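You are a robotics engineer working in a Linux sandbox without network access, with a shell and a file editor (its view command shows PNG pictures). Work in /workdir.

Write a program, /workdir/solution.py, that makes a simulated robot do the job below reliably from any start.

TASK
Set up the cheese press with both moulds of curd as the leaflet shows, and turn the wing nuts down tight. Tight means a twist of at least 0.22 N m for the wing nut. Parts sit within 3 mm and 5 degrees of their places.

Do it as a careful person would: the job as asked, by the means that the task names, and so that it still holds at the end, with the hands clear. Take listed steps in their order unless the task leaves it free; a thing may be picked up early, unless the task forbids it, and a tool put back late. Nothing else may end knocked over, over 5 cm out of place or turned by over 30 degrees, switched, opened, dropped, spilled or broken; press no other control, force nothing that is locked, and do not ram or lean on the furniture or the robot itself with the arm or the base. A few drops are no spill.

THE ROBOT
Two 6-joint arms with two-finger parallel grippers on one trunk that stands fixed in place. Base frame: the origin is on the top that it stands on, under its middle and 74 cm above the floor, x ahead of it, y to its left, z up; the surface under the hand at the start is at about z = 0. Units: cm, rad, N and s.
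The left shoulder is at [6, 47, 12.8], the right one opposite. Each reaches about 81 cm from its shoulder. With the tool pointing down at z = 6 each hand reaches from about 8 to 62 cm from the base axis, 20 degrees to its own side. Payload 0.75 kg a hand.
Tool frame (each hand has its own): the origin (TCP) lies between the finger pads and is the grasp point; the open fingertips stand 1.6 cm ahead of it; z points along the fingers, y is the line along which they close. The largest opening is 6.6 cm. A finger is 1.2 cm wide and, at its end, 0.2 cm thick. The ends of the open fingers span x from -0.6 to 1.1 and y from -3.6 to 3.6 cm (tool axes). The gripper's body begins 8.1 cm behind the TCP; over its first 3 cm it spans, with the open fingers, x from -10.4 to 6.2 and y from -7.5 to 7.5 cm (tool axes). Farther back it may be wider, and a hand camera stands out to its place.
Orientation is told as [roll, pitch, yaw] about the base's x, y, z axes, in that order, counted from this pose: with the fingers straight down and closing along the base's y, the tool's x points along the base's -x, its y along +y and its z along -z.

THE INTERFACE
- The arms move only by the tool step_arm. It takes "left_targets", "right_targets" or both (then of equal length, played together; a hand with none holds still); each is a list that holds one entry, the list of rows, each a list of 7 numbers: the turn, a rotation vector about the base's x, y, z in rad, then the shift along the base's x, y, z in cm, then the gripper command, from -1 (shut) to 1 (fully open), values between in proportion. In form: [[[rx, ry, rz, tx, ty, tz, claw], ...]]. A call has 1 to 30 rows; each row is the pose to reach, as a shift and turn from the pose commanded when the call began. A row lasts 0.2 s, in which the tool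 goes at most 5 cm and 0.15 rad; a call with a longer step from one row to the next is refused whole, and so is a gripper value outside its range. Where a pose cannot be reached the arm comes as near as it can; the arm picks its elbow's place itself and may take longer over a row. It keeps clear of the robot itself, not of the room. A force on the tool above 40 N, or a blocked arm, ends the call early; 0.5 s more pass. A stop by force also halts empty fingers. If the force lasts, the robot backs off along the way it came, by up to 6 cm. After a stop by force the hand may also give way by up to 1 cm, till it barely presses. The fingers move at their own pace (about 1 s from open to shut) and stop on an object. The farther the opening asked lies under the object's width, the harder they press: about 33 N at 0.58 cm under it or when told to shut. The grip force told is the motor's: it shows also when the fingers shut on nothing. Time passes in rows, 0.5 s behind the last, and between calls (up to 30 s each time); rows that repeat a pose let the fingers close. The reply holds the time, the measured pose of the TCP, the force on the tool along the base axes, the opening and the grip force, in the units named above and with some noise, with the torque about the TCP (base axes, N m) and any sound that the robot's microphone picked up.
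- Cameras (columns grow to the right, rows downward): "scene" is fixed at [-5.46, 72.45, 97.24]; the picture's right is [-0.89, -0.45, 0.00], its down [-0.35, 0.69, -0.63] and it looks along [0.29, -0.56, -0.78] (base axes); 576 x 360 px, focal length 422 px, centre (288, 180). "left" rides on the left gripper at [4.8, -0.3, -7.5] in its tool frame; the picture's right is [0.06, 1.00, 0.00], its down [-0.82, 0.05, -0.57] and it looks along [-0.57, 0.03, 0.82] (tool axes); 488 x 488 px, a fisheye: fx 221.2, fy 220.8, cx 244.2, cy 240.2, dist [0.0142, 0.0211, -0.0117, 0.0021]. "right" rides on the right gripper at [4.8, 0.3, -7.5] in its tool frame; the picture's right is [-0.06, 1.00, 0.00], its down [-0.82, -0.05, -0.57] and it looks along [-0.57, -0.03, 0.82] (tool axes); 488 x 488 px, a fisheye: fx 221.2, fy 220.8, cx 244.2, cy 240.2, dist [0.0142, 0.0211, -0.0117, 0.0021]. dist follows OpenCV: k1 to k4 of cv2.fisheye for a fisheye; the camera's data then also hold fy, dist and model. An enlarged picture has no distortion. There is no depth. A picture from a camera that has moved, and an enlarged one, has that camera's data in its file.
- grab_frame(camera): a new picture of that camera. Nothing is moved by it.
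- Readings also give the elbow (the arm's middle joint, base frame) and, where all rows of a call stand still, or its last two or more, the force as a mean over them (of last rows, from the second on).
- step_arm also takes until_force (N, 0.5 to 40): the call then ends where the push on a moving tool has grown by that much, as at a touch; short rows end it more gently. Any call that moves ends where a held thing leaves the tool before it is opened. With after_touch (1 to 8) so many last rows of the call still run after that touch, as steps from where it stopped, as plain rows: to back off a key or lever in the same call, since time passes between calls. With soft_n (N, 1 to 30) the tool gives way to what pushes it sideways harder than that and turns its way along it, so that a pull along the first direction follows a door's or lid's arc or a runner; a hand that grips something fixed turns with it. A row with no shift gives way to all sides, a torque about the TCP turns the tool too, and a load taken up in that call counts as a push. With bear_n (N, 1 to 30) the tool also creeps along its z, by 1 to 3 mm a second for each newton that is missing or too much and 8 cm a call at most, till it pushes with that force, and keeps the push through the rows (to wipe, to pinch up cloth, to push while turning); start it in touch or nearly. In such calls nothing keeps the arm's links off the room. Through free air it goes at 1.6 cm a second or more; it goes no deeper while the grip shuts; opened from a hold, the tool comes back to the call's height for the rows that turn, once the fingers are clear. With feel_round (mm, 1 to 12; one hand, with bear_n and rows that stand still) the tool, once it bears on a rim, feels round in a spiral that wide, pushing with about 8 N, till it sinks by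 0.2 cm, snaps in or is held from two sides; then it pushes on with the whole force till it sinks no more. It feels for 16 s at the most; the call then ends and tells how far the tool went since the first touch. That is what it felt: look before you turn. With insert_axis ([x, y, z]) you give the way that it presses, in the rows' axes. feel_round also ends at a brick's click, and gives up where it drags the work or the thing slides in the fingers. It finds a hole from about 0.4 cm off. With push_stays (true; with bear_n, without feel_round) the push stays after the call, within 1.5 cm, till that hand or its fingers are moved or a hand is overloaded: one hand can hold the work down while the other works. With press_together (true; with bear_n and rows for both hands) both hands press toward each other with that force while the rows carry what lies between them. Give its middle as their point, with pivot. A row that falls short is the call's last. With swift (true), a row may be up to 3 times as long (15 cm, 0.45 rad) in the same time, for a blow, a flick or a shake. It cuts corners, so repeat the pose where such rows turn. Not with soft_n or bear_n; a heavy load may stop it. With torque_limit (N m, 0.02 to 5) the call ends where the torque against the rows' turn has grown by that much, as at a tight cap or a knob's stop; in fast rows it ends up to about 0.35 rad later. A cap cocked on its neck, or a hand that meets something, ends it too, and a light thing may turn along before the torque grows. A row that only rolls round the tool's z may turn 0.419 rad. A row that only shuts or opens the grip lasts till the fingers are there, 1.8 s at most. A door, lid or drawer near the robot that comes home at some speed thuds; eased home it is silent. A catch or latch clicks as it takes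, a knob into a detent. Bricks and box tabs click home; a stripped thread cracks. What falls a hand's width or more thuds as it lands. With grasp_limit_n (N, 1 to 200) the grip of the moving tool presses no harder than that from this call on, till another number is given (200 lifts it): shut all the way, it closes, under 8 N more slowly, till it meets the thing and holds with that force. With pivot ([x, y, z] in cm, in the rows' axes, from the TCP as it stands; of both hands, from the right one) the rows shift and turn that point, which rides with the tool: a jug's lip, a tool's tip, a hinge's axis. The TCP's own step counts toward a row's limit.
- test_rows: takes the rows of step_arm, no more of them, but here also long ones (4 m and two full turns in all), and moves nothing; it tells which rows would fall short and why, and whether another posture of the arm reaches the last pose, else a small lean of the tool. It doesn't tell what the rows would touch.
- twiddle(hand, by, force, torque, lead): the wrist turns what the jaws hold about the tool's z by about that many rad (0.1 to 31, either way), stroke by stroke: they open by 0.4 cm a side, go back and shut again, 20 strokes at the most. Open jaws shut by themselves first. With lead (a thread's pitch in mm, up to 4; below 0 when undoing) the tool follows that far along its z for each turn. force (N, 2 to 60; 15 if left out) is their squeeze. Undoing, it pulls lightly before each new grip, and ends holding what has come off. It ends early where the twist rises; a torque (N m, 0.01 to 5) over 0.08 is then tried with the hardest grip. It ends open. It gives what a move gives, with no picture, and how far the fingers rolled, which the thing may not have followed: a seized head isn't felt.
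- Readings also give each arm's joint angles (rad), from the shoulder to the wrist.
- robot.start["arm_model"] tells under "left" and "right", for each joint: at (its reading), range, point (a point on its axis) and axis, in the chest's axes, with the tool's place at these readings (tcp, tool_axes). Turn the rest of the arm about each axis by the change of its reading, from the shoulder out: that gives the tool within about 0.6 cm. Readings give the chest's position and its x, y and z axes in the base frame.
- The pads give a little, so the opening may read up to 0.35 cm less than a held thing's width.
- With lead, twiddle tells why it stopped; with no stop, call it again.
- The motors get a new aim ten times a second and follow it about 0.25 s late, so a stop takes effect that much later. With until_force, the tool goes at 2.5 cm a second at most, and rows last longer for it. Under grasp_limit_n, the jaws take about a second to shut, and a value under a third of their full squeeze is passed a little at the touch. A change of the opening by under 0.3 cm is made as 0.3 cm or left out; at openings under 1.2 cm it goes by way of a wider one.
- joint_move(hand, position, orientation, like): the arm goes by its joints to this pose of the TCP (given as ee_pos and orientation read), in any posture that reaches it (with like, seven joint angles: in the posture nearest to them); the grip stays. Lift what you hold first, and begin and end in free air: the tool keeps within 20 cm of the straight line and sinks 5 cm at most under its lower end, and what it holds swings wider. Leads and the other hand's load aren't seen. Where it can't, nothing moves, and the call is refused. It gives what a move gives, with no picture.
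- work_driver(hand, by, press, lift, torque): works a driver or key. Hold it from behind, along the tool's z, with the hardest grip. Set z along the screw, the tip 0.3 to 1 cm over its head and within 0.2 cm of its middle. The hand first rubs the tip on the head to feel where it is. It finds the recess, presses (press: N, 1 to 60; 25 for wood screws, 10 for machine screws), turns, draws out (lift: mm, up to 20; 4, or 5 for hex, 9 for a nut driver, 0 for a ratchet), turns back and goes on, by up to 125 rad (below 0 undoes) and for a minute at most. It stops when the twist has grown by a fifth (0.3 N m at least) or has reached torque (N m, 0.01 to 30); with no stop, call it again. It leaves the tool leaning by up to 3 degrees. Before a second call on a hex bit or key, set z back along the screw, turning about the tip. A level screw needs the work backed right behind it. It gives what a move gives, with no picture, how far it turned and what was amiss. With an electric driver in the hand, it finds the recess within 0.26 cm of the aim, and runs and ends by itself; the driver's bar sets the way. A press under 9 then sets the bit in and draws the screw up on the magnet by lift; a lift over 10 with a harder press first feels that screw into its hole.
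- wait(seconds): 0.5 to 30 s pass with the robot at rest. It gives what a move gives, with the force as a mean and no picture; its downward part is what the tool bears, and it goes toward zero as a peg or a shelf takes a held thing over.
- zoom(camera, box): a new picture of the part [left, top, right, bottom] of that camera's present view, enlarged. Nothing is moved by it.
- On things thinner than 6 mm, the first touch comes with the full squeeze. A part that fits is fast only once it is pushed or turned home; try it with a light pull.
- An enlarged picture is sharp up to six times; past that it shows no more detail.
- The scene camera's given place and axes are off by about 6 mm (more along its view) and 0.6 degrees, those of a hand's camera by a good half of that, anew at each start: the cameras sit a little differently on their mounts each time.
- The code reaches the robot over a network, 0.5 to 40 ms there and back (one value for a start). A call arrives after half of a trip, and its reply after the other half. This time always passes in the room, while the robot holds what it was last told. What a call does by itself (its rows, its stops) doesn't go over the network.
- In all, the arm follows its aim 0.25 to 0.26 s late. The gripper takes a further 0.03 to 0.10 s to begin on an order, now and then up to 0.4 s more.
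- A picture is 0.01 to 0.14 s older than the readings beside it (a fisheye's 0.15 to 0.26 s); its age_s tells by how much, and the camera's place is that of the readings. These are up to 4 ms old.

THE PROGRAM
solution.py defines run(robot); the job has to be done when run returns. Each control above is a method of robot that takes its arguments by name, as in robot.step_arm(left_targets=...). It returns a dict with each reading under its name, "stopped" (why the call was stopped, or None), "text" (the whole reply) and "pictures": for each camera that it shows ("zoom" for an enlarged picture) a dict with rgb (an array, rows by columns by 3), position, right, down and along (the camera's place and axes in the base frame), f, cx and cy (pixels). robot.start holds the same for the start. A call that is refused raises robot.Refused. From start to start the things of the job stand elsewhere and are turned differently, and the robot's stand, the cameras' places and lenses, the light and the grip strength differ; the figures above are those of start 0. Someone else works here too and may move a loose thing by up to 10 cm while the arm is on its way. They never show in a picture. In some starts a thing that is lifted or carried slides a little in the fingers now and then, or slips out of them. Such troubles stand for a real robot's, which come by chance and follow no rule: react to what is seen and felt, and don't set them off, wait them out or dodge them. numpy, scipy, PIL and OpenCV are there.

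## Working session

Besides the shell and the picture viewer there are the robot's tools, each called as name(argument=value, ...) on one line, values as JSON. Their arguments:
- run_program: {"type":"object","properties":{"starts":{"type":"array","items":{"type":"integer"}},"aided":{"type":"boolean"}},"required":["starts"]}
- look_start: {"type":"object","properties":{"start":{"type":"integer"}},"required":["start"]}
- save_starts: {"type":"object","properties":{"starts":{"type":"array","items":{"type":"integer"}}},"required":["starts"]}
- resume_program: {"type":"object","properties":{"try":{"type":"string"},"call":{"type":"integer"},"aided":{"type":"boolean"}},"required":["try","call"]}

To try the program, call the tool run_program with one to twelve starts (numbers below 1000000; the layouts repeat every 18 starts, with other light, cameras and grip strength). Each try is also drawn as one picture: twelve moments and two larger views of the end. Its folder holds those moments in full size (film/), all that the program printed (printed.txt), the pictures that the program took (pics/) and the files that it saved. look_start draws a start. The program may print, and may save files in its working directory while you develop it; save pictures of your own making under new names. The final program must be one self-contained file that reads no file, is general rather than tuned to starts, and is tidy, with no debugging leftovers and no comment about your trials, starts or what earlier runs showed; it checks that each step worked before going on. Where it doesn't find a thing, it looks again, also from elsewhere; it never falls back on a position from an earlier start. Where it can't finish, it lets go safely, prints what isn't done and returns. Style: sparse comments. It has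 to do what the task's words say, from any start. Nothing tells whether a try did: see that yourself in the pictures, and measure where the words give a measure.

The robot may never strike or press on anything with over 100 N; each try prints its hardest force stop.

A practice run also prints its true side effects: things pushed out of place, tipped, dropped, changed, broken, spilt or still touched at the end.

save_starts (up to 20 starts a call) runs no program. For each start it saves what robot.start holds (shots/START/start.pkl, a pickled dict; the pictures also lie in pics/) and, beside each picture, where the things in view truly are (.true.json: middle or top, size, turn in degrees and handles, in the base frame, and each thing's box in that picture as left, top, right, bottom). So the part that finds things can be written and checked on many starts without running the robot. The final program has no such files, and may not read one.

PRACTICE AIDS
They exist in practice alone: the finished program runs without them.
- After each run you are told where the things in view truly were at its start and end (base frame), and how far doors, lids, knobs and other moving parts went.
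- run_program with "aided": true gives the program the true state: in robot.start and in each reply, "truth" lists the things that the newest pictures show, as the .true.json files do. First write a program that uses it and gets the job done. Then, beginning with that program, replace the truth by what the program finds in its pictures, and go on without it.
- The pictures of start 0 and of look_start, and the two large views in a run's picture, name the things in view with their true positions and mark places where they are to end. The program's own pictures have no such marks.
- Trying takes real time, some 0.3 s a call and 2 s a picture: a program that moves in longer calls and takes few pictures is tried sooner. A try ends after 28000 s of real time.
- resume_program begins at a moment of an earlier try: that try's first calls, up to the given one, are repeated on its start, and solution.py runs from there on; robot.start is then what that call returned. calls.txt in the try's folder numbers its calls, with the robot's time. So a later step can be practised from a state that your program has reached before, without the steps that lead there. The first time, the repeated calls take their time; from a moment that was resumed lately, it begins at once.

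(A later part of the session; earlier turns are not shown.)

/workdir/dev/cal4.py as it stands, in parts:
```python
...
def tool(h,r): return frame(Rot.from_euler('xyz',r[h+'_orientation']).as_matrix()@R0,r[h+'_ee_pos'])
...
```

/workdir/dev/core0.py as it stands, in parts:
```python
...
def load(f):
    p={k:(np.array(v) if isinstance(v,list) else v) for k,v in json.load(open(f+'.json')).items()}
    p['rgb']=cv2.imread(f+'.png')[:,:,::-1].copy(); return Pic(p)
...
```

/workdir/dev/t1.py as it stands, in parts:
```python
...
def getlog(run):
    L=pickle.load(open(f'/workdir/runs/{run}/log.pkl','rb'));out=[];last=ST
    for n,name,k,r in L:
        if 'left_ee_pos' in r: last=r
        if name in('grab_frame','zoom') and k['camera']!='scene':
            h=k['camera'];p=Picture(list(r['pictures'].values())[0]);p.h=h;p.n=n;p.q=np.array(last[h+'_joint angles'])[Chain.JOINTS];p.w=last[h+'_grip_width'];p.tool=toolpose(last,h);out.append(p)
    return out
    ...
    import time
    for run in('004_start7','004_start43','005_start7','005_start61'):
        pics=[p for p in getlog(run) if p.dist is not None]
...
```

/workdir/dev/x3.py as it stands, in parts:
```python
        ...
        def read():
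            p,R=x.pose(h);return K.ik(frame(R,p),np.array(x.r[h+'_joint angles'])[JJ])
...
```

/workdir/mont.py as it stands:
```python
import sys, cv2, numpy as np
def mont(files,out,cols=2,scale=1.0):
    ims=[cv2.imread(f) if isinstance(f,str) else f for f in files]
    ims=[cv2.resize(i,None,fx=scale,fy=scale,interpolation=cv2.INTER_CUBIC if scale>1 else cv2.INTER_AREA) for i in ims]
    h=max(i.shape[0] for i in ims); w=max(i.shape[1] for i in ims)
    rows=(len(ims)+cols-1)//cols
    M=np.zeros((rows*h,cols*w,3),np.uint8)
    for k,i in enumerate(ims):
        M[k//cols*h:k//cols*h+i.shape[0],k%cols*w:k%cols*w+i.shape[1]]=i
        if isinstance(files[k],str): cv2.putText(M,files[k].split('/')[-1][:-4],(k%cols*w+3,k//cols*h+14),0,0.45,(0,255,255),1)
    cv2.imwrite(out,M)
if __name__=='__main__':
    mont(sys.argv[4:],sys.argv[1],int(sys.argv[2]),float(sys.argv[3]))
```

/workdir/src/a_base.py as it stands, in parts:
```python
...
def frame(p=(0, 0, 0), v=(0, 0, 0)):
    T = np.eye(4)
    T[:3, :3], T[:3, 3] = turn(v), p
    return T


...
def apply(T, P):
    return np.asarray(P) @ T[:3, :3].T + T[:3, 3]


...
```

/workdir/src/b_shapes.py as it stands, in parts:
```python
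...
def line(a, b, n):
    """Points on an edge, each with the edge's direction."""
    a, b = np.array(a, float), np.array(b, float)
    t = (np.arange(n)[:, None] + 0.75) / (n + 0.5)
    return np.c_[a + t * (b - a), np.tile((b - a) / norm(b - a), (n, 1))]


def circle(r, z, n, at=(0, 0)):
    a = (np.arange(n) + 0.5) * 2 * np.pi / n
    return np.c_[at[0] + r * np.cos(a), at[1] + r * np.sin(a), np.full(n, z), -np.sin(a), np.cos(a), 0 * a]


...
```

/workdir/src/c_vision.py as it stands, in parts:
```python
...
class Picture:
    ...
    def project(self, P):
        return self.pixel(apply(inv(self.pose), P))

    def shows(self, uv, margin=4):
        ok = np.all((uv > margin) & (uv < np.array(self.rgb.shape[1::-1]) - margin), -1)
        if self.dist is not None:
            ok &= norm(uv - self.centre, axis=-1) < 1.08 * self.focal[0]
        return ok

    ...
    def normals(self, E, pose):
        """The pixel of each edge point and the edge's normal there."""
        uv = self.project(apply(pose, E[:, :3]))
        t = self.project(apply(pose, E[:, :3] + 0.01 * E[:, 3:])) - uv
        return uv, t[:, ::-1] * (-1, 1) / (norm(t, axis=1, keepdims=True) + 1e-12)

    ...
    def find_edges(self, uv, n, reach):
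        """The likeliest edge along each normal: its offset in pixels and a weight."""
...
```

View /workdir/tmp/a.png

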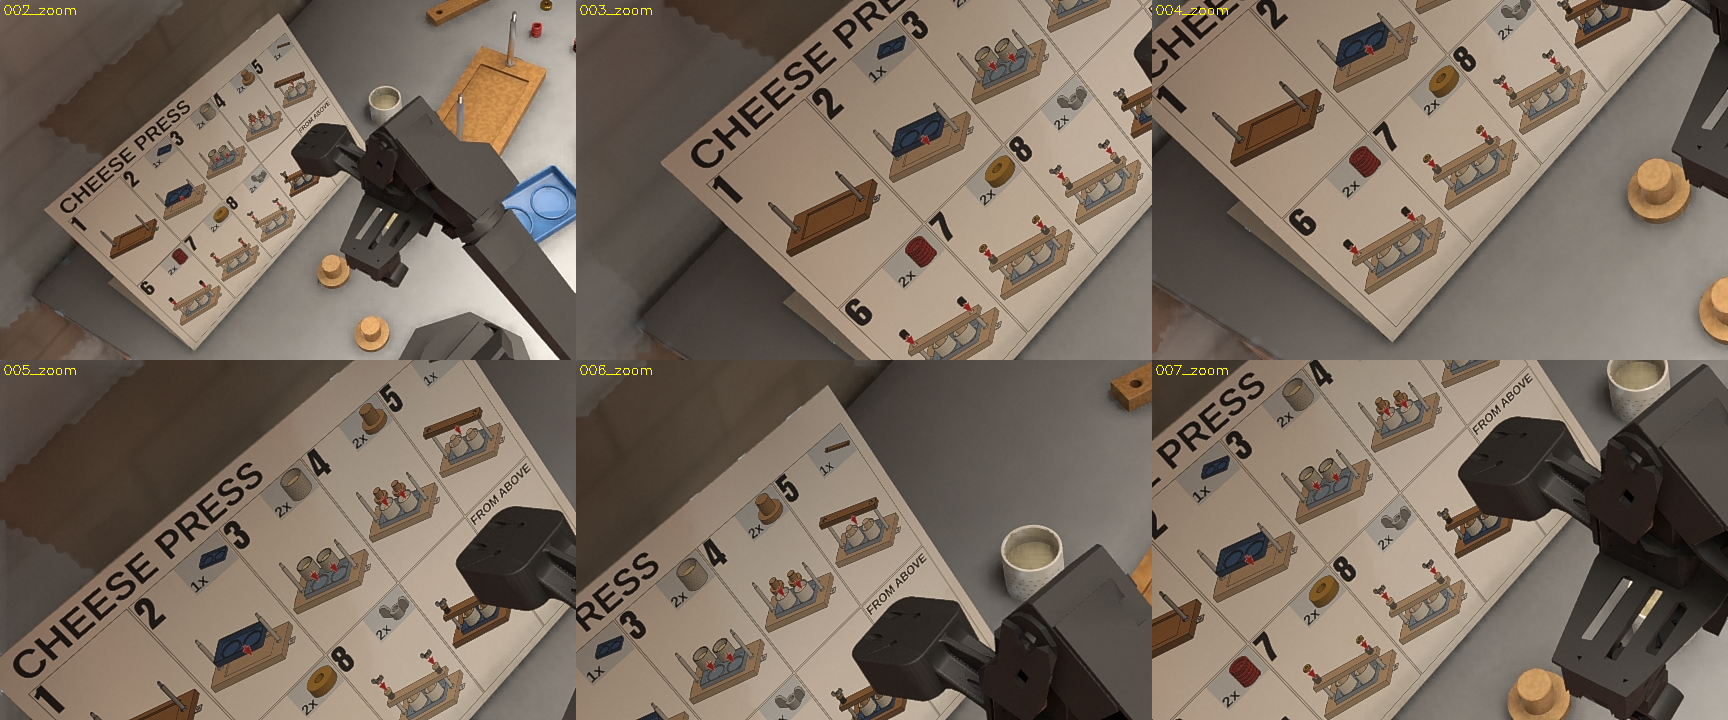

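```bash
cd /workdir && python3 - <<'E'
import pickle,numpy as np
np.set_printoptions(precision=1,suppress=True,linewidth=200)
for run in('005_start7','005_start4'):
    D=pickle.load(open(f'runs/{run}/fr.pkl','rb'));pc=pq=None
    for i,(h,tag,t,c,q,f,tq) in enumerate(D):
        if pc is not None and h=='right' and (tag in('go','jump','dither') or (tag=='stair' and run=='005_start7')): print(tag,'dcmd',(c-pc)*1e3,'dq',(q-pq)*1e3,'lag',(c-q)*1e3,f)
        pc,pq=c,q
E
sed -n 1,12p runs/005_start7/calls.txt | cut -c1-300
```

```text
go dcmd [ 0. -0.  0.  0.  0. -0.] dq [ 1.8 -0.4 -0.   0.   0.5  1.8] lag [ 1.  -1.3  0.9  0.   0.4  1. ] [0.6, 0.4, 0.3]
go dcmd [  54.6  508.4 -430.9   -0.1  -77.4 -145.4] dq [  49.1  499.7 -412.5    2.4  -77.7 -137.8] lag [  6.6   7.4 -17.5  -2.5   0.6  -6.5] [-1.1, -2.0, -1.3]
go dcmd [-86.   24.   36.4 436.7  50.3 -67.3] dq [-74.5  28.5  24.1 430.7  41.6 -69.3] lag [-5.   2.9 -5.2  3.6  9.2 -4.6] [0.4, 0.3, 0.6]
go dcmd [ 155.7  596.7 -905.3 -755.3  602.5  -65.2] dq [ 128.8  527.2 -782.3 -671.6  529.   -55.7] lag [  22.    72.4 -128.2  -80.1   82.7  -14.1] [-1.1, -3.2, -0.3]
go dcmd [  -60.1  -981.1  1301.3   385.7 -1119.5   127.1] dq [  -68.8  -936.1  1227.7   377.4 -1085.6    21.7] lag [ 30.7  27.4 -54.5 -71.8  48.8  91.2] [1.3, 1.8, 1.2]
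go dcmd [   41.3   481.9  -589.9   -67.8   502.1 -1143.7] dq [   38.2   515.7  -630.8   -71.9   578.8 -1094.1] lag [ 33.8  -6.4 -13.6 -67.7 -27.9  41.7] [-1.8, -3.1, -1.2]
go dcmd [  -0.5   -0.2    0.3    1.5    0.2 2299.6] dq [  43.5  -44.9   69.2  -88.9 -109.6 2321.5] lag [-10.1  38.3 -82.6  22.6  81.8  19.7] [1.3, 1.9, 2.0]
go dcmd [ 299.4 -198.9  380.  -198.2 -410.5 -258.6] dq [ 300.5 -195.1  374.8 -187.7 -410.1 -236. ] lag [-11.2  34.4 -77.3  12.1  81.4  -2.8] [0.5, 3.0, 1.0]
go dcmd [ -626.3  -100.7    85.1   270.5   313.  -1471.9] dq [ -669.7   -75.     36.7   345.8   380.2 -1535.8] lag [ 32.2   8.7 -28.9 -63.3  14.2  61.1] [1.4, 3.0, 0.5]
go dcmd [ 431.6  390.  -450.8 -331.4  231.7  -90.4] dq [ 436.6  383.3 -448.5 -330.7  241.2  -61. ] lag [ 27.2  15.4 -31.2 -63.9   4.6  31.8] [-1.7, -3.6, -0.5]
go dcmd [ -35.4 -166.6  -39.    19.5  246.1 1082.9] dq [  -5.8 -182.    -7.1  -13.5  192.  1091.5] lag [ -2.4  30.8 -63.2 -31.   58.7  23.2] [0.2, 0.5, -1.3]
go dcmd [   2.6  316.6 -227.6  238.9 -368.  -290.1] dq [  -8.7  295.1 -182.8  250.  -389.7 -300.2] lag [   8.9   52.3 -108.   -42.1   80.4   33.3] [-2.6, -3.6, -1.9]
stair dcmd [2. 2. 4. 4. 4. 5.] dq [-0.4  1.6  0.9  1.7  0.6  0.6] lag [  12.1   51.3 -101.5  -40.2   86.7   39.6] [-1.2, -3.5, -0.7]
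stair dcmd [2. 2. 4. 4. 4. 5.] dq [-0.1  1.3 -1.7  1.5  6.6  0.2] lag [ 14.2  52.  -95.8 -37.8  84.2  44.4] [-0.5, -1.1, -0.2]
stair dcmd [2. 2. 4. 4. 4. 5.] dq [-0.1  1.6  1.7  6.3  3.9  7.2] lag [ 16.3  52.4 -93.5 -40.1  84.3  42.2] [0.6, -1.3, 0.1]
stair dcmd [2. 2. 4. 4. 4. 5.] dq [1.1 2.  1.9 0.5 3.  3.3] lag [ 17.2  52.4 -91.4 -36.6  85.3  44. ] [1.2, 0.6, 0.9]
stair dcmd [2. 2. 4. 4. 4. 5.] dq [0.1 4.5 0.7 6.  9.2 1.7] lag [ 19.2  49.9 -88.1 -38.6  80.1  47.2] [0.0, -0.5, 0.4]
stair dcmd [2. 2. 4. 4. 4. 5.] dq [-0.2  2.7  1.1  5.5  6.   9.4] lag [ 21.4  49.2 -85.2 -40.1  78.1  42.9] [-0.2, -1.2, 1.5]
stair dcmd [2. 2. 4. 4. 4. 5.] dq [ 4.6  0.7 14.9 -1.4 -7.2  6.2] lag [ 18.7  50.5 -96.1 -34.7  89.3  41.7] [0.5, 0.0, 1.2]
stair dcmd [2. 2. 4. 4. 4. 5.] dq [ 0.4  1.5 -1.7  8.7  7.5  3.2] lag [ 20.3  51.  -90.4 -39.4  85.8  43.5] [0.5, 1.7, 1.6]
stair dcmd [2. 2. 4. 4. 4. 5.] dq [ 3.3 -0.2  7.7 -0.3  4.1  6.6] lag [ 19.   53.3 -94.1 -35.1  85.7  41.8] [0.0, 0.2, 0.9]
stair dcmd [2. 2. 4. 4. 4. 5.] dq [ 0.5  2.9  2.1  6.4 10.2  1.6] lag [ 20.5  52.4 -92.2 -37.5  79.4  45.2] [-0.9, -1.0, 0.2]
stair dcmd [-2. -2. -4. -4. -4. -5.] dq [-0.9  1.2 -0.6  0.2 -3.7  0.8] lag [ 19.3  49.3 -95.6 -41.7  79.1  39.4] [-0.5, -0.5, 0.8]
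stair dcmd [-2. -2. -4. -4. -4. -5.] dq [ 0.1  0.6 -1.  -1.   0.3  0.1] lag [ 17.2  46.6 -98.6 -44.7  74.7  34.3] [-1.0, -2.9, -1.0]
stair dcmd [-2. -2. -4. -4. -4. -5.] dq [ 0.6 -0.4 -5.9 -6.7 -1.   0.2] lag [ 14.6  45.  -96.7 -42.   71.7  29.1] [-0.4, -2.9, -1.9]
stair dcmd [-2. -2. -4. -4. -4. -5.] dq [  0.2  -0.5  -1.8  -5.8 -11.2 -11.8] lag [ 12.4  43.6 -98.9 -40.2  78.9  35.9] [-0.3, -0.5, -0.7]
stair dcmd [-2. -2. -4. -4. -4. -5.] dq [ 0.  -0.8 -6.6  0.3  0.5 -0.9] lag [ 10.4  42.3 -96.2 -44.5  74.4  31.8] [-0.1, -0.8, -0.6]
stair dcmd [-2. -2. -4. -4. -4. -5.] dq [-0.1  1.6 -3.3 -7.8 -5.3 -8.7] lag [  8.5  38.7 -96.9 -40.7  75.7  35.6] [-1.3, -1.4, -1.2]
stair dcmd [-2. -2. -4. -4. -4. -5.] dq [-2.2 -0.6  1.2 -0.8 -5.4 -3.5] lag [   8.7   37.3 -102.1  -44.    77.1   34.1] [-0.3, 0.2, -0.5]
stair dcmd [-2. -2. -4. -4. -4. -5.] dq [-0.8 -0.8  0.8 -3.6 -6.1 -1.2] lag [   7.5   36.2 -106.9  -44.3   79.2   30.3] [0.5, 0.0, -0.8]
stair dcmd [-2. -2. -4. -4. -4. -5.] dq [-2.8  1.  -2.7 -3.5 -6.3 -5.2] lag [   8.3   33.1 -108.1  -44.9   81.5   30.5] [0.3, 0.4, -2.0]
stair dcmd [-2. -2. -4. -4. -4. -5.] dq [ -2.   -1.4   1.4  -1.5  -6.6 -11.3] lag [   8.3   32.5 -113.5  -47.4   84.1   36.8] [-1.4, 0.6, -1.5]
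stair dcmd [2. 2. 4. 4. 4. 5.] dq [-0.7  0.7 -7.3  1.7 10.7  1.9] lag [  10.9   33.8 -102.2  -45.1   77.4   40. ] [-0.4, -1.7, -2.1]
stair dcmd [2. 2. 4. 4. 4. 5.] dq [ 0.4 -1.9  2.5 -1.7 -5.1  6.1] lag [  12.5   37.7 -100.8  -39.4   86.5   38.8] [1.8, 2.1, 0.3]
stair dcmd [2. 2. 4. 4. 4. 5.] dq [-0.7  1.5  0.5  5.6  3.5 -1.5] lag [ 15.2  38.2 -97.3 -41.   87.   45.3] [2.0, 3.3, 1.3]
stair dcmd [2. 2. 4. 4. 4. 5.] dq [ 0.5 -1.3  6.8  0.4  3.  11.6] lag [  16.8   41.5 -100.   -37.4   88.    38.6] [2.4, 3.8, 1.5]
stair dcmd [2. 2. 4. 4. 4. 5.] dq [0.6 0.1 1.6 1.6 5.3 1.9] lag [ 18.2  43.4 -97.6 -35.   86.7  41.7] [1.5, 2.8, 1.5]
stair dcmd [2. 2. 4. 4. 4. 5.] dq [ 1.7  0.3 -0.   9.8  5.1  4.3] lag [ 18.5  45.1 -93.5 -40.8  85.7  42.4] [1.2, 2.2, 0.7]
stair dcmd [2. 2. 4. 4. 4. 5.] dq [ 3.3  0.5  1.1 -0.3  7.1  5.8] lag [ 17.1  46.6 -90.6 -36.4  82.6  41.6] [0.1, 0.3, -0.4]
stair dcmd [2. 2. 4. 4. 4. 5.] dq [0.6 0.3 0.6 6.8 4.2 3.2] lag [ 18.5  48.3 -87.3 -39.3  82.3  43.4] [-0.3, -0.5, -0.2]
stair dcmd [2. 2. 4. 4. 4. 5.] dq [ 6.9  0.6  1.9 -0.   5.8  9.3] lag [ 13.6  49.7 -85.2 -35.2  80.6  39.1] [0.3, 1.0, 1.8]
stair dcmd [2. 2. 4. 4. 4. 5.] dq [ 0.1  0.2  7.2  6.8 -0.2  1.4] lag [ 15.5  51.4 -88.4 -38.   84.8  42.7] [-0.4, 0.7, 1.0]
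jump dcmd [-20. -20. -40. -40. -40. -50.] dq [ -9.5   1.1 -29.9 -32.3 -30.9 -36.5] lag [  5.   30.3 -98.5 -45.7  75.7  29.2] [-0.2, -0.1, -1.1]
jump dcmd [20. 20. 40. 40. 40. 50.] dq [ 9.6  9.6 10.4 32.8 46.7 37.7] lag [ 16.2  42.4 -71.2 -38.9  74.6  42.5] [1.0, 0.8, 0.3]
jump dcmd [-20. -20. -40. -40. -40. -50.] dq [-10.3  -0.3 -19.4 -33.7 -38.1 -38. ] lag [  5.9  22.6 -94.4 -44.2  72.5  30. ] [-0.7, -0.3, -1.2]
jump dcmd [20. 20. 40. 40. 40. 50.] dq [ 9.3 -0.6 34.5 34.7 26.8 40.2] lag [ 15.8  43.5 -87.4 -36.9  85.   39. ] [1.1, 1.2, 1.5]
jump dcmd [-30.  30. -40.  40. -40. -50.] dq [-21.3  18.4 -13.7  42.7 -44.4 -47.9] lag [   6.6   54.6 -113.2  -41.4   84.3   37.9] [-0.9, -3.4, -0.2]
dither dcmd [0. 0. 0. 0. 0. 0.] dq [ -4.3  16.8 -10.    0.4  -1.2  -4.5] lag [  10.9   37.8 -103.1  -41.8   85.5   42.4] [1.2, 1.5, 0.5]
jump dcmd [ 30. -30.  40. -40.  40.  50.] dq [ 21.6 -26.1  29.  -39.9  38.9  46. ] lag [ 19.3  33.8 -92.1 -41.9  86.6  46.4] [1.8, 4.3, 1.2]
dither dcmd [0. 0. 0. 0. 0. 0.] dq [  9.1 -13.1  -2.   -4.    6.1   9.4] lag [ 10.2  46.9 -90.2 -37.9  80.5  37. ] [0.4, 0.0, 1.0]
jump dcmd [-30.  30. -40.  40. -40. -50.] dq [-27.2  30.7 -28.5  42.1 -35.8 -49.7] lag [   7.4   46.2 -101.6  -40.    76.4   36.8] [-2.1, -3.2, -1.7]
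dither dcmd [0. 0. 0. 0. 0. 0.] dq [-5.5 11.1 -2.3  1.5 -4.1 -5. ] lag [ 12.9  35.1 -99.3 -41.5  80.4  41.8] [-0.1, 0.1, -0.8]
go dcmd [-1009.3  -872.    669.    -79.9   153.    180.8] dq [-1025.5  -873.    598.2   -85.7   193.6   160.7] lag [ 29.2  36.2 -28.5 -35.7  39.8  61.9] [2.1, 0.8, 1.2]
go dcmd [ 0. -0.  0.  0.  0. -0.] dq [ 1.  -1.3  1.6 -1.9 -6.3  0.8] lag [ 0.7  3.4 -1.8  1.9  2.4 -2.1] [1.2, -0.8, 0.5]
go dcmd [  54.7  508.3 -430.9   -0.1  -77.4 -145.3] dq [  49.2  508.1 -418.2    4.8  -79.3 -142.5] lag [  6.2   3.6 -14.5  -3.    4.3  -4.9] [-0.7, -0.7, -0.4]
go dcmd [-86.   24.   36.3 436.7  50.3 -67.2] dq [-73.8  22.   25.5 428.8  47.1 -64.6] lag [-5.9  5.6 -3.6  5.   7.5 -7.5] [0.2, -0.1, 1.6]
go dcmd [ 155.7  596.6 -905.1 -755.3  602.3  -65.3] dq [ 127.4  530.1 -781.2 -660.4  529.3  -57. ] lag [  22.3   72.1 -127.5  -90.    80.5  -15.8] [-2.8, -5.7, -2.0]
go dcmd [  -60.1  -981.1  1301.2   385.8 -1119.3   127.1] dq [  -69.8  -941.4  1228.    375.8 -1081.8     3.1] lag [ 32.   32.4 -54.3 -79.9  43.1 108.2] [1.8, 3.1, 1.1]
go dcmd [   41.3   481.9  -589.9   -67.9   502.  -1143.7] dq [   39.3   526.6  -641.2   -76.3   586.3 -1079.8] lag [ 34.1 -12.3  -3.1 -71.4 -41.2  44.3] [-2.1, -2.4, -1.6]
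go dcmd [  -0.4   -0.2    0.2    1.4    0.2 2299.7] dq [  47.2  -62.3   93.5  -91.  -134.  2318.6] lag [-13.6  49.9 -96.3  21.   93.   25.4] [1.9, 1.3, 1.1]
go dcmd [ 299.4 -199.   380.  -198.2 -410.5 -258.6] dq [ 290.3 -187.3  362.8 -181.  -405.6 -249. ] lag [ -4.4  38.3 -79.1   3.9  88.   15.8] [1.3, 3.0, 1.1]
go dcmd [ -626.3  -100.7    85.2   270.5   313.  -1471.9] dq [ -671.8   -71.8    35.8   345.7   395.  -1529.5] lag [ 41.    9.3 -29.7 -71.3   6.1  73.3] [1.9, 1.7, 0.1]
go dcmd [ 431.6  390.  -450.8 -331.4  231.6  -90.4] dq [ 439.5  385.7 -454.1 -325.1  239.1  -56.6] lag [ 33.2  13.6 -26.4 -77.6  -1.4  39.5] [-0.4, -3.0, -1.9]
go dcmd [ -35.3 -166.6  -39.    19.5  246.1 1083. ] dq [  -4.8 -192.7   -2.4  -15.1  178.4 1089.6] lag [  2.6  39.6 -63.  -43.   66.4  32.9] [-0.2, 1.8, -0.4]
go dcmd [   2.7  316.6 -227.7  238.9 -367.9 -290. ] dq [  -4.4  293.4 -171.6  245.7 -388.7 -295.5] lag [   9.6   62.9 -119.   -49.7   87.1   38.3] [-1.8, -5.1, -1.5]
jump dcmd [-20. -20. -40. -40. -40. -50.] dq [-10.6  -0.2 -31.5 -35.2 -29.4 -35.6] lag [  11.1   39.5 -110.9  -55.2   82.6   42.6] [-0.6, -1.0, -1.0]
jump dcmd [20. 20. 40. 40. 40. 50.] dq [12.5  0.5 28.9 32.8 37.4 39. ] lag [ 20.   59.2 -97.5 -48.6  89.6  55.1] [-0.1, 0.0, 0.4]
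jump dcmd [-20. -20. -40. -40. -40. -50.] dq [-12.7  -0.2 -22.8 -31.8 -33.5 -39.1] lag [  12.4   37.8 -115.1  -58.6   82.1   43.8] [-0.2, 0.3, -1.5]
jump dcmd [20. 20. 40. 40. 40. 50.] dq [16.4 -1.4 29.2 25.4 32.9 46.5] lag [  17.    59.6 -100.2  -44.6   90.4   52.3] [0.5, 0.5, 1.0]
jump dcmd [-30.  30. -40.  40. -40. -50.] dq [-23.7  26.9 -16.2  41.  -40.1 -38.4] lag [  10.4   62.9 -124.7  -45.6   90.    40.4] [-2.6, -3.4, -1.3]
dither dcmd [0. 0. 0. 0. 0. 0.] dq [ -4.7  18.6 -12.9   5.2   1.4 -11.7] lag [  15.1   44.3 -111.8  -50.8   88.6   52.1] [-0.4, 0.1, -0.1]
jump dcmd [ 30. -30.  40. -40.  40.  50.] dq [ 24.5 -21.9  28.2 -38.2  34.5  49.2] lag [  20.6   36.2 -100.   -52.6   94.1   52.9] [2.4, 3.6, 1.1]
dither dcmd [0. 0. 0. 0. 0. 0.] dq [ 5.  -8.7  5.9 -2.5  7.7 10.6] lag [  15.7   44.9 -105.9  -50.1   86.4   42.3] [-0.8, -1.5, -1.2]
jump dcmd [-30.  30. -40.  40. -40. -50.] dq [-27.3  16.6 -29.3  40.4 -39.9 -54.2] lag [  12.9   58.3 -116.6  -50.5   86.2   46.6] [-1.2, -2.7, -1.1]
dither dcmd [0. 0. 0. 0. 0. 0.] dq [-2.7 12.7 -8.5  1.7 -1.6 -3.9] lag [  15.6   45.5 -108.1  -52.2   87.8   50.5] [0.0, 0.0, -0.1]
go dcmd [-1009.3  -872.    669.1   -79.9   153.    180.7] dq [-1042.1  -868.9   599.1   -86.3   193.8   147.9] lag [ 48.4  42.4 -38.2 -45.7  46.9  83.3] [1.6, -0.3, 0.7]
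1 3.4 s step_arm
2 4.3 s wait
3 4.3 s zoom
4 4.4 s grab_frame
5 5.3 s step_arm
6 6.3 s wait
7 6.3 s zoom
8 6.3 s grab_frame
9 7.2 s step_arm
10 8.2 s wait
11 8.2 s zoom
12 8.3 s grab_frame
```

```bash
cd /workdir && cat > dev/t4.py <<'E'
exec(open('/workdir/dev/t1.py').read().split("if __name__")[0])
ims=[]
for h in('right','left'):
  pics=[p for p in getlog('005_start7') if p.dist is None and p.h==h]
  for p in (pics[0],pics[2],pics[4]):
    im=np.clip((p.rgb/255)**.5*255,0,255).astype(np.uint8)[:,:,::-1].copy()
    im=cv2.resize(im,None,fx=1.3,fy=1.3,interpolation=cv2.INTER_CUBIC)
    for s in(1,-1):
        for x,z in((.6,1.6),(-.6,1.6),(0,0)):
            u=p.project(apply(p.tool,[x,s*p.w/2,z]))*1.3;cv2.circle(im,tuple(u.astype(int)),2,(0,255,0),-1)
    ims.append(im[130:560]);print(p.w,p.focal,p.centre)
mont(ims,'/workdir/tmp/a.png',3)
E
python3 dev/t4.py; python3 dev/t3.py 2>&1 | head -12
```

```text
6.61 [412.1 412.1] [244.3 244.3]
3.3 [412.1 412.1] [244.3 244.3]
0.39 [412.1 412.1] [244.3 244.3]
6.61 [412.1 412.1] [244.3 244.3]
3.3 [412.1 412.1] [244.3 244.3]
0.39 [412.1 412.1] [244.3 244.3]
() chi2 med 41.1 mean 64.3 rms [0.28 0.25 0.12 0.1  0.11 0.1 ] press [25.06 -4.91] [90.]
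    off [-1.75  0.35  0.02  4.11  0.79 -0.78] mount [ 0.2  -0.35 -0.  ] [-0.06 -0.04  0.34]
    off [-0.18 -0.53  0.96  2.75 -1.78  0.58] mount [-0.24 -0.07 -0.  ] [ 0.15 -0.11 -0.2 ]
('yaw',) chi2 med 25.5 mean 43.8 rms [0.27 0.22 0.14 0.08 0.08 0.09] press [25.26 -5.11] [89.31]
    off [-2.14  0.17  0.17  4.21  0.83 -0.55] mount [ 0.28 -0.39 -0.  ] [-0.06  0.    0.4 ]
    off [-0.23 -0.08  0.61  2.55 -1.85 -0.02] mount [-0.03 -0.12 -0.  ] [ 0.13 -0.01 -0.38]
('base',) chi2 med 4.6 mean 16.4 rms [0.18 0.2  0.08 0.03 0.07 0.06] press [25.25 -4.98] [90.]
    off [-1.36  0.4  -0.49  4.37  1.2  -0.48] mount [ 0.25 -0.22 -0.  ] [-0.14  0.01  0.22] base [ 0.09 -0.33] [ 0.53 -0.36 -0.54]
    off [-0.89  0.52 -0.24  2.96 -1.64 -0.05] mount [ 0.    0.01 -0.  ] [ 0.04 -0.01 -0.57] base [-0.14 -0.63] [-0.53  0.33 -0.52]
('gain',) chi2 med 14.8 mean 38.1 rms [0.23 0.34 0.16 0.05 0.08 0.09] press [25.   -4.43] [90.]
    off [-1.48  0.85 -0.63  4.22  0.74 -0.58] mount [ 0.27 -0.23 -0.  ] [-0.12  0.    0.32] gain [-0.57 -0.65 -0.18  0.06 -0.25 -0.  ]
    off [-0.46 -2.16  1.77  2.72 -1.32  0.37] mount [-0.2   0.05 -0.  ] [ 0.04 -0.07  0.6 ] gain [ 1.72  0.42 -1.54 -2.75 -2.13 -0.09]
```

View /workdir/tmp/a.png

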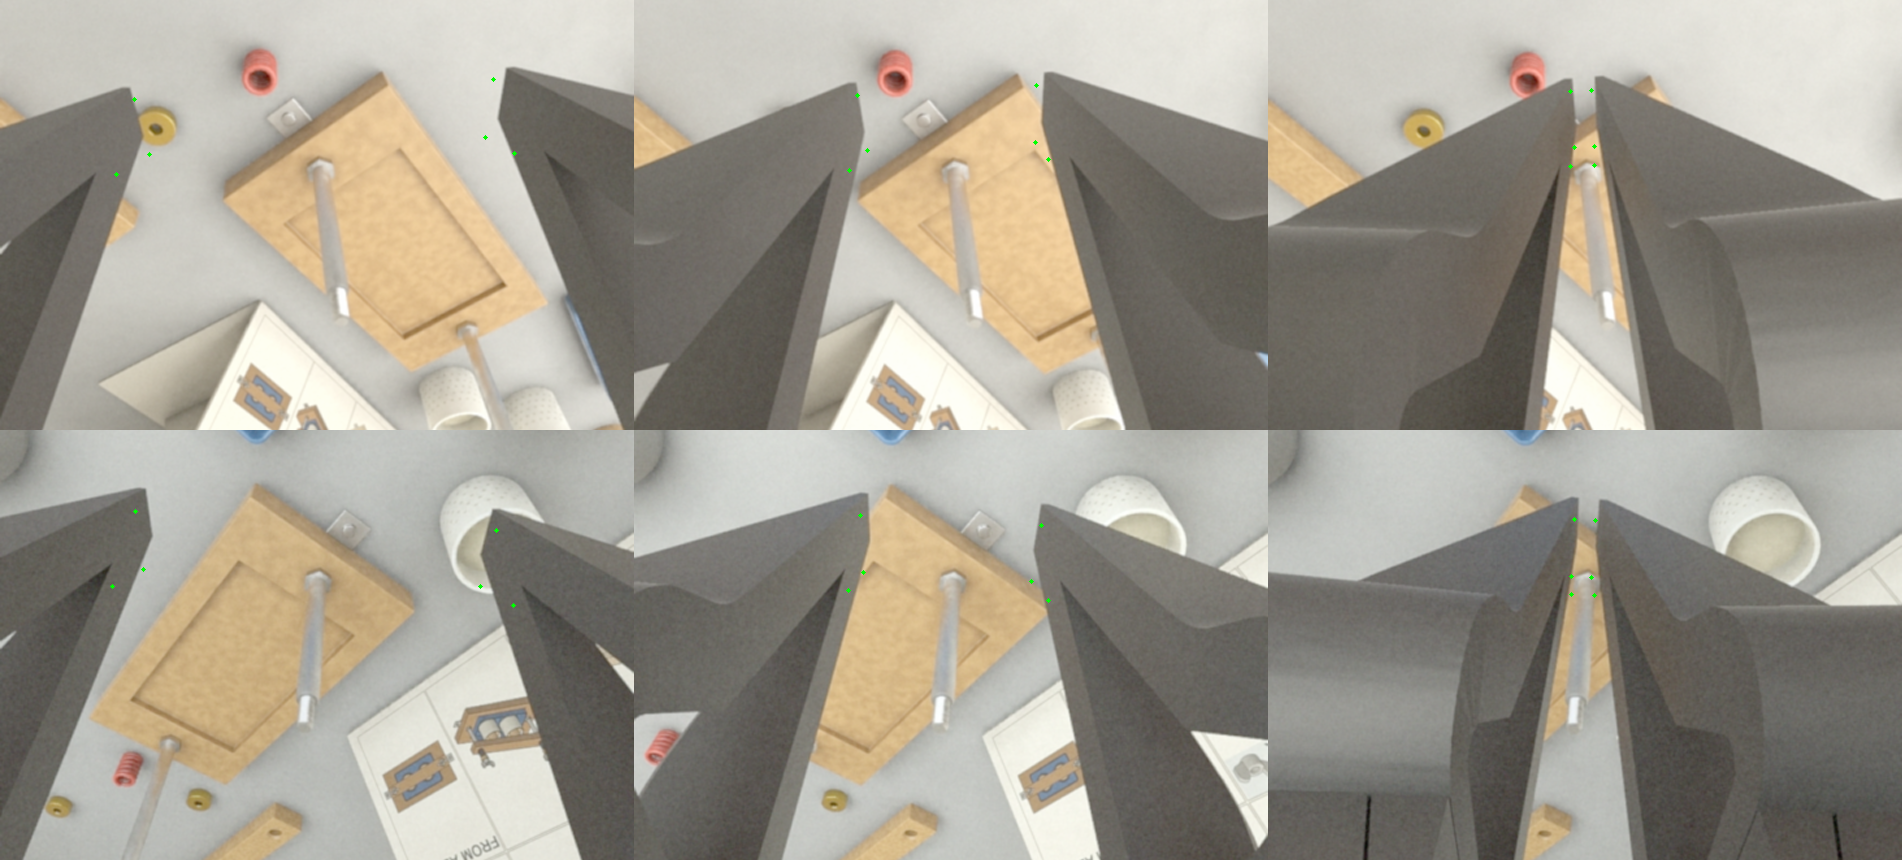

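```bash
cd /workdir && cat > dev/t5.py <<'E'
exec(open('/workdir/dev/t1.py').read().split("if __name__")[0])
def edges(v,w):
    xa,za,xb,zb,xc,xd,yd,t,y0=v;E=[]
    for s in(1,-1):
        y=w/2+y0
        E+=[line((xa,s*y,za),(xb,s*y,zb),8),line((xb,s*y,zb),(xc,s*y,-2),14),line((xa,s*(y+t),za),(xd,s*(y+yd),-1),12)]
    return np.vstack(E)
sets=[]
for run in('005_start7','005_start61','005_start4'):
    L=getlog(run)
    for h in('right','left'): sets.append((run,h,[p for p in L if p.dist is None and p.h==h and p.w>1]))
M0={('005_start7','right'):np.r_[rad([.25,-.22,0]),-.14,.01,.22],('005_start7','left'):np.r_[0,0,0,.04,-.01,-.57]}
v0=np.array([.6,1.6,-.5,1.6,-.9,1.2,1.4,.15,0]);x0=np.r_[v0,np.concatenate([M0.get(s[:2],np.zeros(6)) for s in sets])]
sig=np.r_[[1]*8,.1,np.concatenate([np.r_[rad([.05]*3),.03,.03,.08] if s[:2] in M0 else np.r_[rad([.4]*3),.3,.3,.4] for s in sets])]
def proj(x,k,p):
    m=x[9+6*k:15+6*k];p.pose=p.tool@frame(m[3:],m[:3])@inv(p.tool)@p.told;return p.normals(edges(x[:9],p.w),p.tool)
x=x0.copy()
for reach in(25,20,14,10,8,6,4,3,2,2):
    obs=[]
    for k,(run,h,ps) in enumerate(sets):
        for p in ps:
            uv,n=proj(x,k,p);o,w=p.find_edges(uv,n,reach);obs.append((k,p,uv+n*o[:,None],n,w*p.shows(uv,reach)))
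    def f(x): return np.r_[np.concatenate([((proj(x,k,p)[0]-u)*n).sum(1)*w/(.25*reach) for k,p,u,n,w in obs]),(x-x0)/sig*3]
    r=least_squares(f,x,loss='soft_l1',x_scale=sig,max_nfev=6);x=r.x;print(reach,np.median(abs(r.fun))*.25*reach,x[:9])
for k,s in enumerate(sets): print(s[:2],np.degrees(x[9+6*k:12+6*k]),x[12+6*k:15+6*k])
ims=[]
for k,(run,h,ps) in enumerate(sets):
    p=ps[0];im=np.clip((p.rgb/255)**.5*255,0,255).astype(np.uint8)[:,:,::-1].copy()
    for u in proj(x,k,p)[0]: cv2.circle(im,tuple((u*4-2).astype(int)),4,(0,255,0),-1,shift=2)
    ims.append(im[100:400])
mont(ims,'/workdir/tmp/a.png',3,1.2)
E
python3 dev/t5.py
```

```text
25 0.6789833348603971 [ 0.73  1.99 -0.4   1.85 -0.88  1.35  1.14 -0.15  0.09]
20 0.6899729624098307 [ 0.73  1.93 -0.37  1.96 -0.88  1.37  1.13 -0.07  0.09]
14 0.6390455516869179 [ 0.75  1.92 -0.36  1.94 -0.87  1.37  1.13 -0.09  0.09]
10 0.650097219324065 [ 0.76  1.91 -0.35  1.92 -0.87  1.37  1.13 -0.11  0.08]
8 0.6322404016118522 [ 0.77  1.9  -0.35  1.92 -0.87  1.37  1.13 -0.12  0.08]
6 0.6071791308472566 [ 0.77  1.86 -0.33  1.88 -0.85  1.37  1.13 -0.09  0.07]
4 0.5139400598549443 [ 0.79  1.79 -0.28  1.81 -0.82  1.37  1.15 -0.05  0.05]
3 0.4294354332069885 [ 0.8   1.73 -0.24  1.75 -0.8   1.37  1.16  0.    0.03]
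2 0.3576077928297289 [ 0.82  1.68 -0.21  1.7  -0.78  1.37  1.18  0.04  0.02]
2 0.33701416962456093 [ 0.82  1.67 -0.2   1.68 -0.78  1.37  1.18  0.06  0.01]
('005_start7', 'right') [ 0.25 -0.22 -0.03] [-0.14 -0.07  0.28]
('005_start7', 'left') [ 0.11  0.   -0.11] [ 0.03 -0.05 -0.59]
('005_start61', 'right') [-0.31  0.21  0.08] [ 0.33  0.1  -0.29]
('005_start61', 'left') [0.1  0.19 0.2 ] [ 0.23 -0.23 -0.12]
('005_start4', 'right') [ 0.17 -0.08  0.32] [0.24 0.03 0.13]
('005_start4', 'left') [0.81 0.42 0.11] [ 0.34 -0.12 -0.59]
```

View /workdir/tmp/a.png

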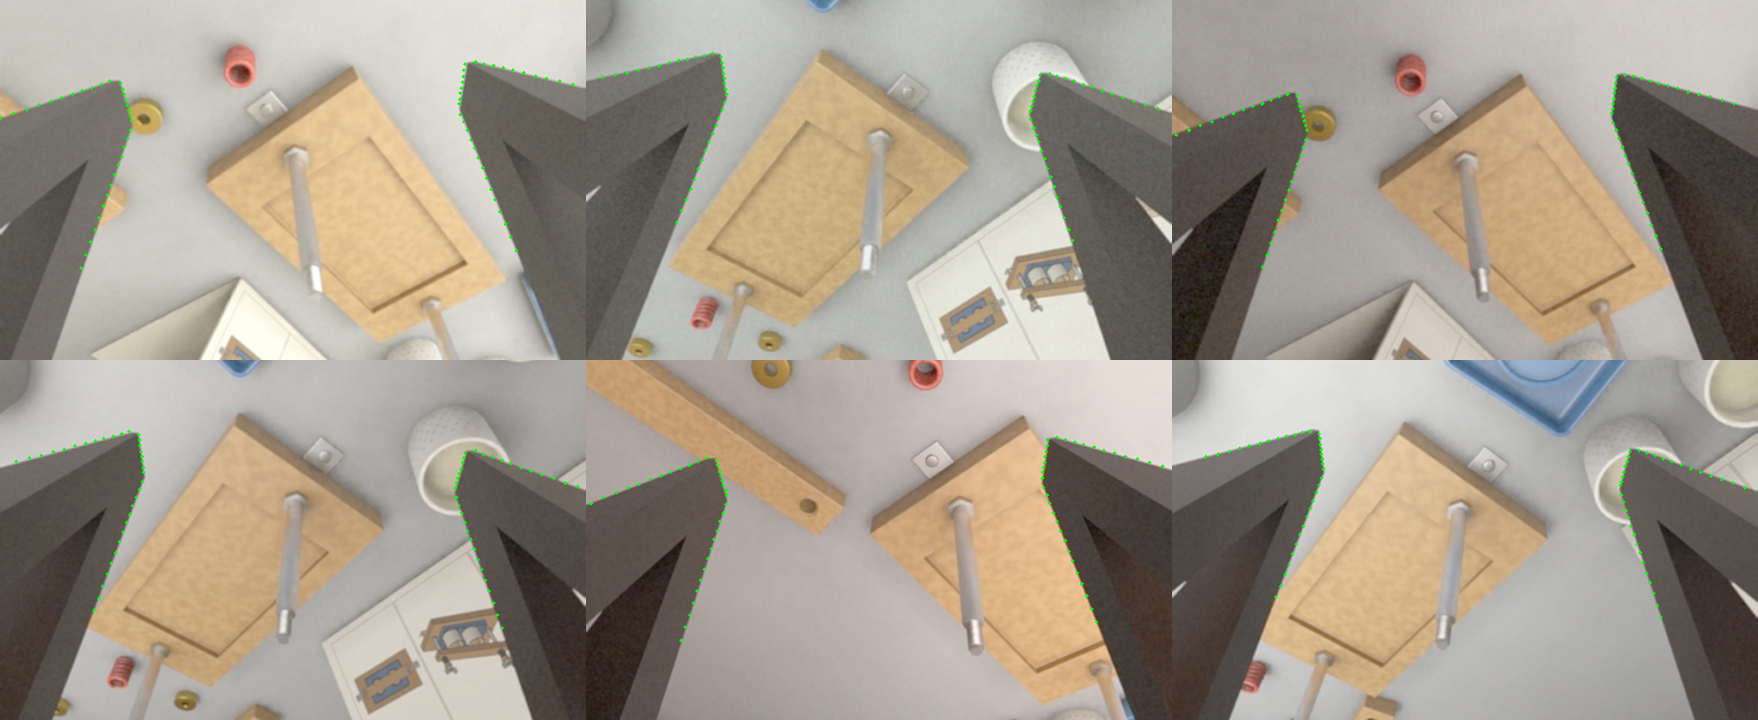

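```bash
cd /workdir && df -h . | tail -1 && python3 - <<'E'
import pickle,numpy as np
S=pickle.load(open('shots/7/start.pkl','rb'))
print(S.keys());print(S['arm_model']['right']);print({k:v for k,v in S['pictures']['right'].items() if k!='rgb'})
for k in S:
    if 'chest' in k: print(k,S[k])
import json,glob
for s in range(18):
    S=pickle.load(open(f'shots/{s}/start.pkl','rb'))
    print(s,S['left_ee_pos'],S['right_ee_pos'],S['chest position'],S['arm_model']['left']['point'][1],S['arm_model']['right']['point'][1])
E
```

```text
/dev/vda        252G  1.8G   80G   3% /
dict_keys(['stopped', 'text', 'time_s', 'left_ee_pos', 'left_orientation', 'left_wrist_force', 'left_torque', 'left_grip_width', 'left_finger_force', 'left_joint angles', 'left_elbow', 'right_ee_pos', 'right_orientation', 'right_wrist_force', 'right_torque', 'right_grip_width', 'right_finger_force', 'right_joint angles', 'right_elbow', 'chest position', 'chest axes', 'pictures', 'arm_model'])
{'at': [0.00419, -0.33231, 0.0, 1.58895, -0.00157, 1.90258, -0.00279], 'range': [[-3.05433, 3.05433], [-1.81514, 1.22173], [0.0, 0.0], [0.03491, 3.10669], [-3.05433, 3.05433], [-1.8326, 2.19911], [-3.05433, 3.05433]], 'point': [[6.0, -47.0, -4.8], [6.0, -47.0, 0.0], [6.0, -47.0, 0.0], [1.84, -47.02, 30.3], [20.86, -46.94, 36.49], [30.37, -46.9, 39.58], [30.19, -46.92, 29.11]], 'axis': [[0.0, 0.0, 1.0], [-0.0042, 1.0, 0.0], [0.0, 0.0, 0.0], [-0.0042, 1.0, 0.0], [0.951, 0.004, 0.3091], [-0.0037, 1.0, -0.0015], [-0.0174, -0.0016, -0.9998]], 'slides': [False, False, False, False, False, False, False], 'tcp': [30.03, -46.93, 19.61], 'tool_axes': [[-0.9998, -0.0056, 0.0166], [-0.0056, 1.0, -0.0015], [-0.0166, -0.0016, -0.9999]]}
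{'position': array([ 25.33, -46.61,  39.94]), 'right': array([ 0.0553,  0.9984, -0.0023]), 'down': array([ 0.8265, -0.0444,  0.5612]), 'along': array([ 0.5602, -0.0329, -0.8277]), 'f': 221.2, 'cx': 244.2, 'cy': 240.2, 'fy': 220.8, 'dist': array([ 0.0142,  0.0211, -0.0117,  0.0021]), 'model': 'fisheye', 'age_s': 0.183}
chest position [0.01, 0.0, 12.79]
chest axes [[1.0, 0.0, 0.0], [0.0, 1.0, 0.0], [0.0, 0.0, 1.0]]
0 [29.36, 29.88, 33.6] [30.02, -46.98, 32.44] [-0.01, -0.0, 12.81] [6.0, 47.0, 0.0] [6.0, -47.0, 0.0]
1 [27.29, 37.49, 28.55] [30.02, -47.03, 32.41] [0.02, 0.0, 12.8] [6.0, 47.0, 0.0] [6.0, -47.0, 0.0]
2 [30.7, 32.44, 28.55] [30.0, -46.95, 32.42] [0.02, 0.0, 12.8] [6.0, 47.0, 0.0] [6.0, -47.0, 0.0]
3 [30.56, 28.71, 34.33] [30.03, -47.02, 32.41] [-0.01, -0.01, 12.8] [6.0, 47.0, 0.0] [6.0, -47.0, 0.0]
4 [32.97, 25.8, 28.43] [30.03, -47.04, 32.42] [-0.0, -0.0, 12.78] [6.0, 47.0, 0.0] [6.0, -47.0, 0.0]
5 [29.64, 29.67, 31.98] [30.0, -47.0, 32.45] [-0.0, 0.01, 12.81] [6.0, 47.0, 0.0] [6.0, -47.0, 0.0]
6 [35.53, 34.02, 28.43] [30.04, -46.94, 32.38] [0.0, 0.01, 12.81] [6.0, 47.0, 0.0] [6.0, -47.0, 0.0]
7 [34.4, 33.1, 28.51] [30.04, -46.92, 32.42] [0.01, 0.0, 12.79] [6.0, 47.0, 0.0] [6.0, -47.0, 0.0]
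8 [29.4, 33.57, 28.56] [30.01, -46.98, 32.4] [0.02, 0.0, 12.8] [6.0, 47.0, 0.0] [6.0, -47.0, 0.0]
9 [33.6, 45.57, 28.51] [30.03, -46.89, 32.38] [0.0, 0.0, 12.8] [6.0, 47.0, 0.0] [6.0, -47.0, 0.0]
10 [28.12, 34.38, 28.51] [30.0, -47.0, 32.41] [0.02, 0.0, 12.8] [6.0, 47.0, 0.0] [6.0, -47.0, 0.0]
11 [29.95, 37.98, 28.53] [30.03, -47.0, 32.42] [0.0, 0.02, 12.8] [6.0, 47.0, 0.0] [6.0, -47.0, 0.0]
12 [33.92, 41.3, 28.51] [30.05, -47.11, 32.4] [-0.0, 0.0, 12.8] [6.0, 47.0, 0.0] [6.0, -47.0, 0.0]
13 [30.14, 29.08, 32.53] [30.04, -47.0, 32.44] [-0.01, -0.01, 12.81] [6.0, 47.0, 0.0] [6.0, -47.0, 0.0]
14 [26.76, 40.16, 28.54] [30.03, -47.0, 32.4] [-0.0, 0.01, 12.81] [6.0, 47.0, 0.0] [6.0, -47.0, 0.0]
15 [27.55, 35.19, 28.53] [30.01, -47.04, 32.41] [-0.0, -0.01, 12.8] [6.0, 47.0, 0.0] [6.0, -47.0, 0.0]
16 [30.76, 28.47, 28.44] [30.05, -46.98, 32.4] [-0.01, -0.01, 12.78] [6.0, 47.0, 0.0] [6.0, -47.0, 0.0]
17 [34.0, 43.11, 28.48] [30.04, -46.98, 32.43] [0.01, 0.01, 12.79] [6.0, 47.0, 0.0] [6.0, -47.0, 0.0]
```

```bash
cd /workdir && python3 mont.py tmp/a.png 2 1.6 runs/004_start7/pics/{068,072,076}_zoom.png runs/002_start0/pics/010_zoom.png
```

```text
(no output)
```

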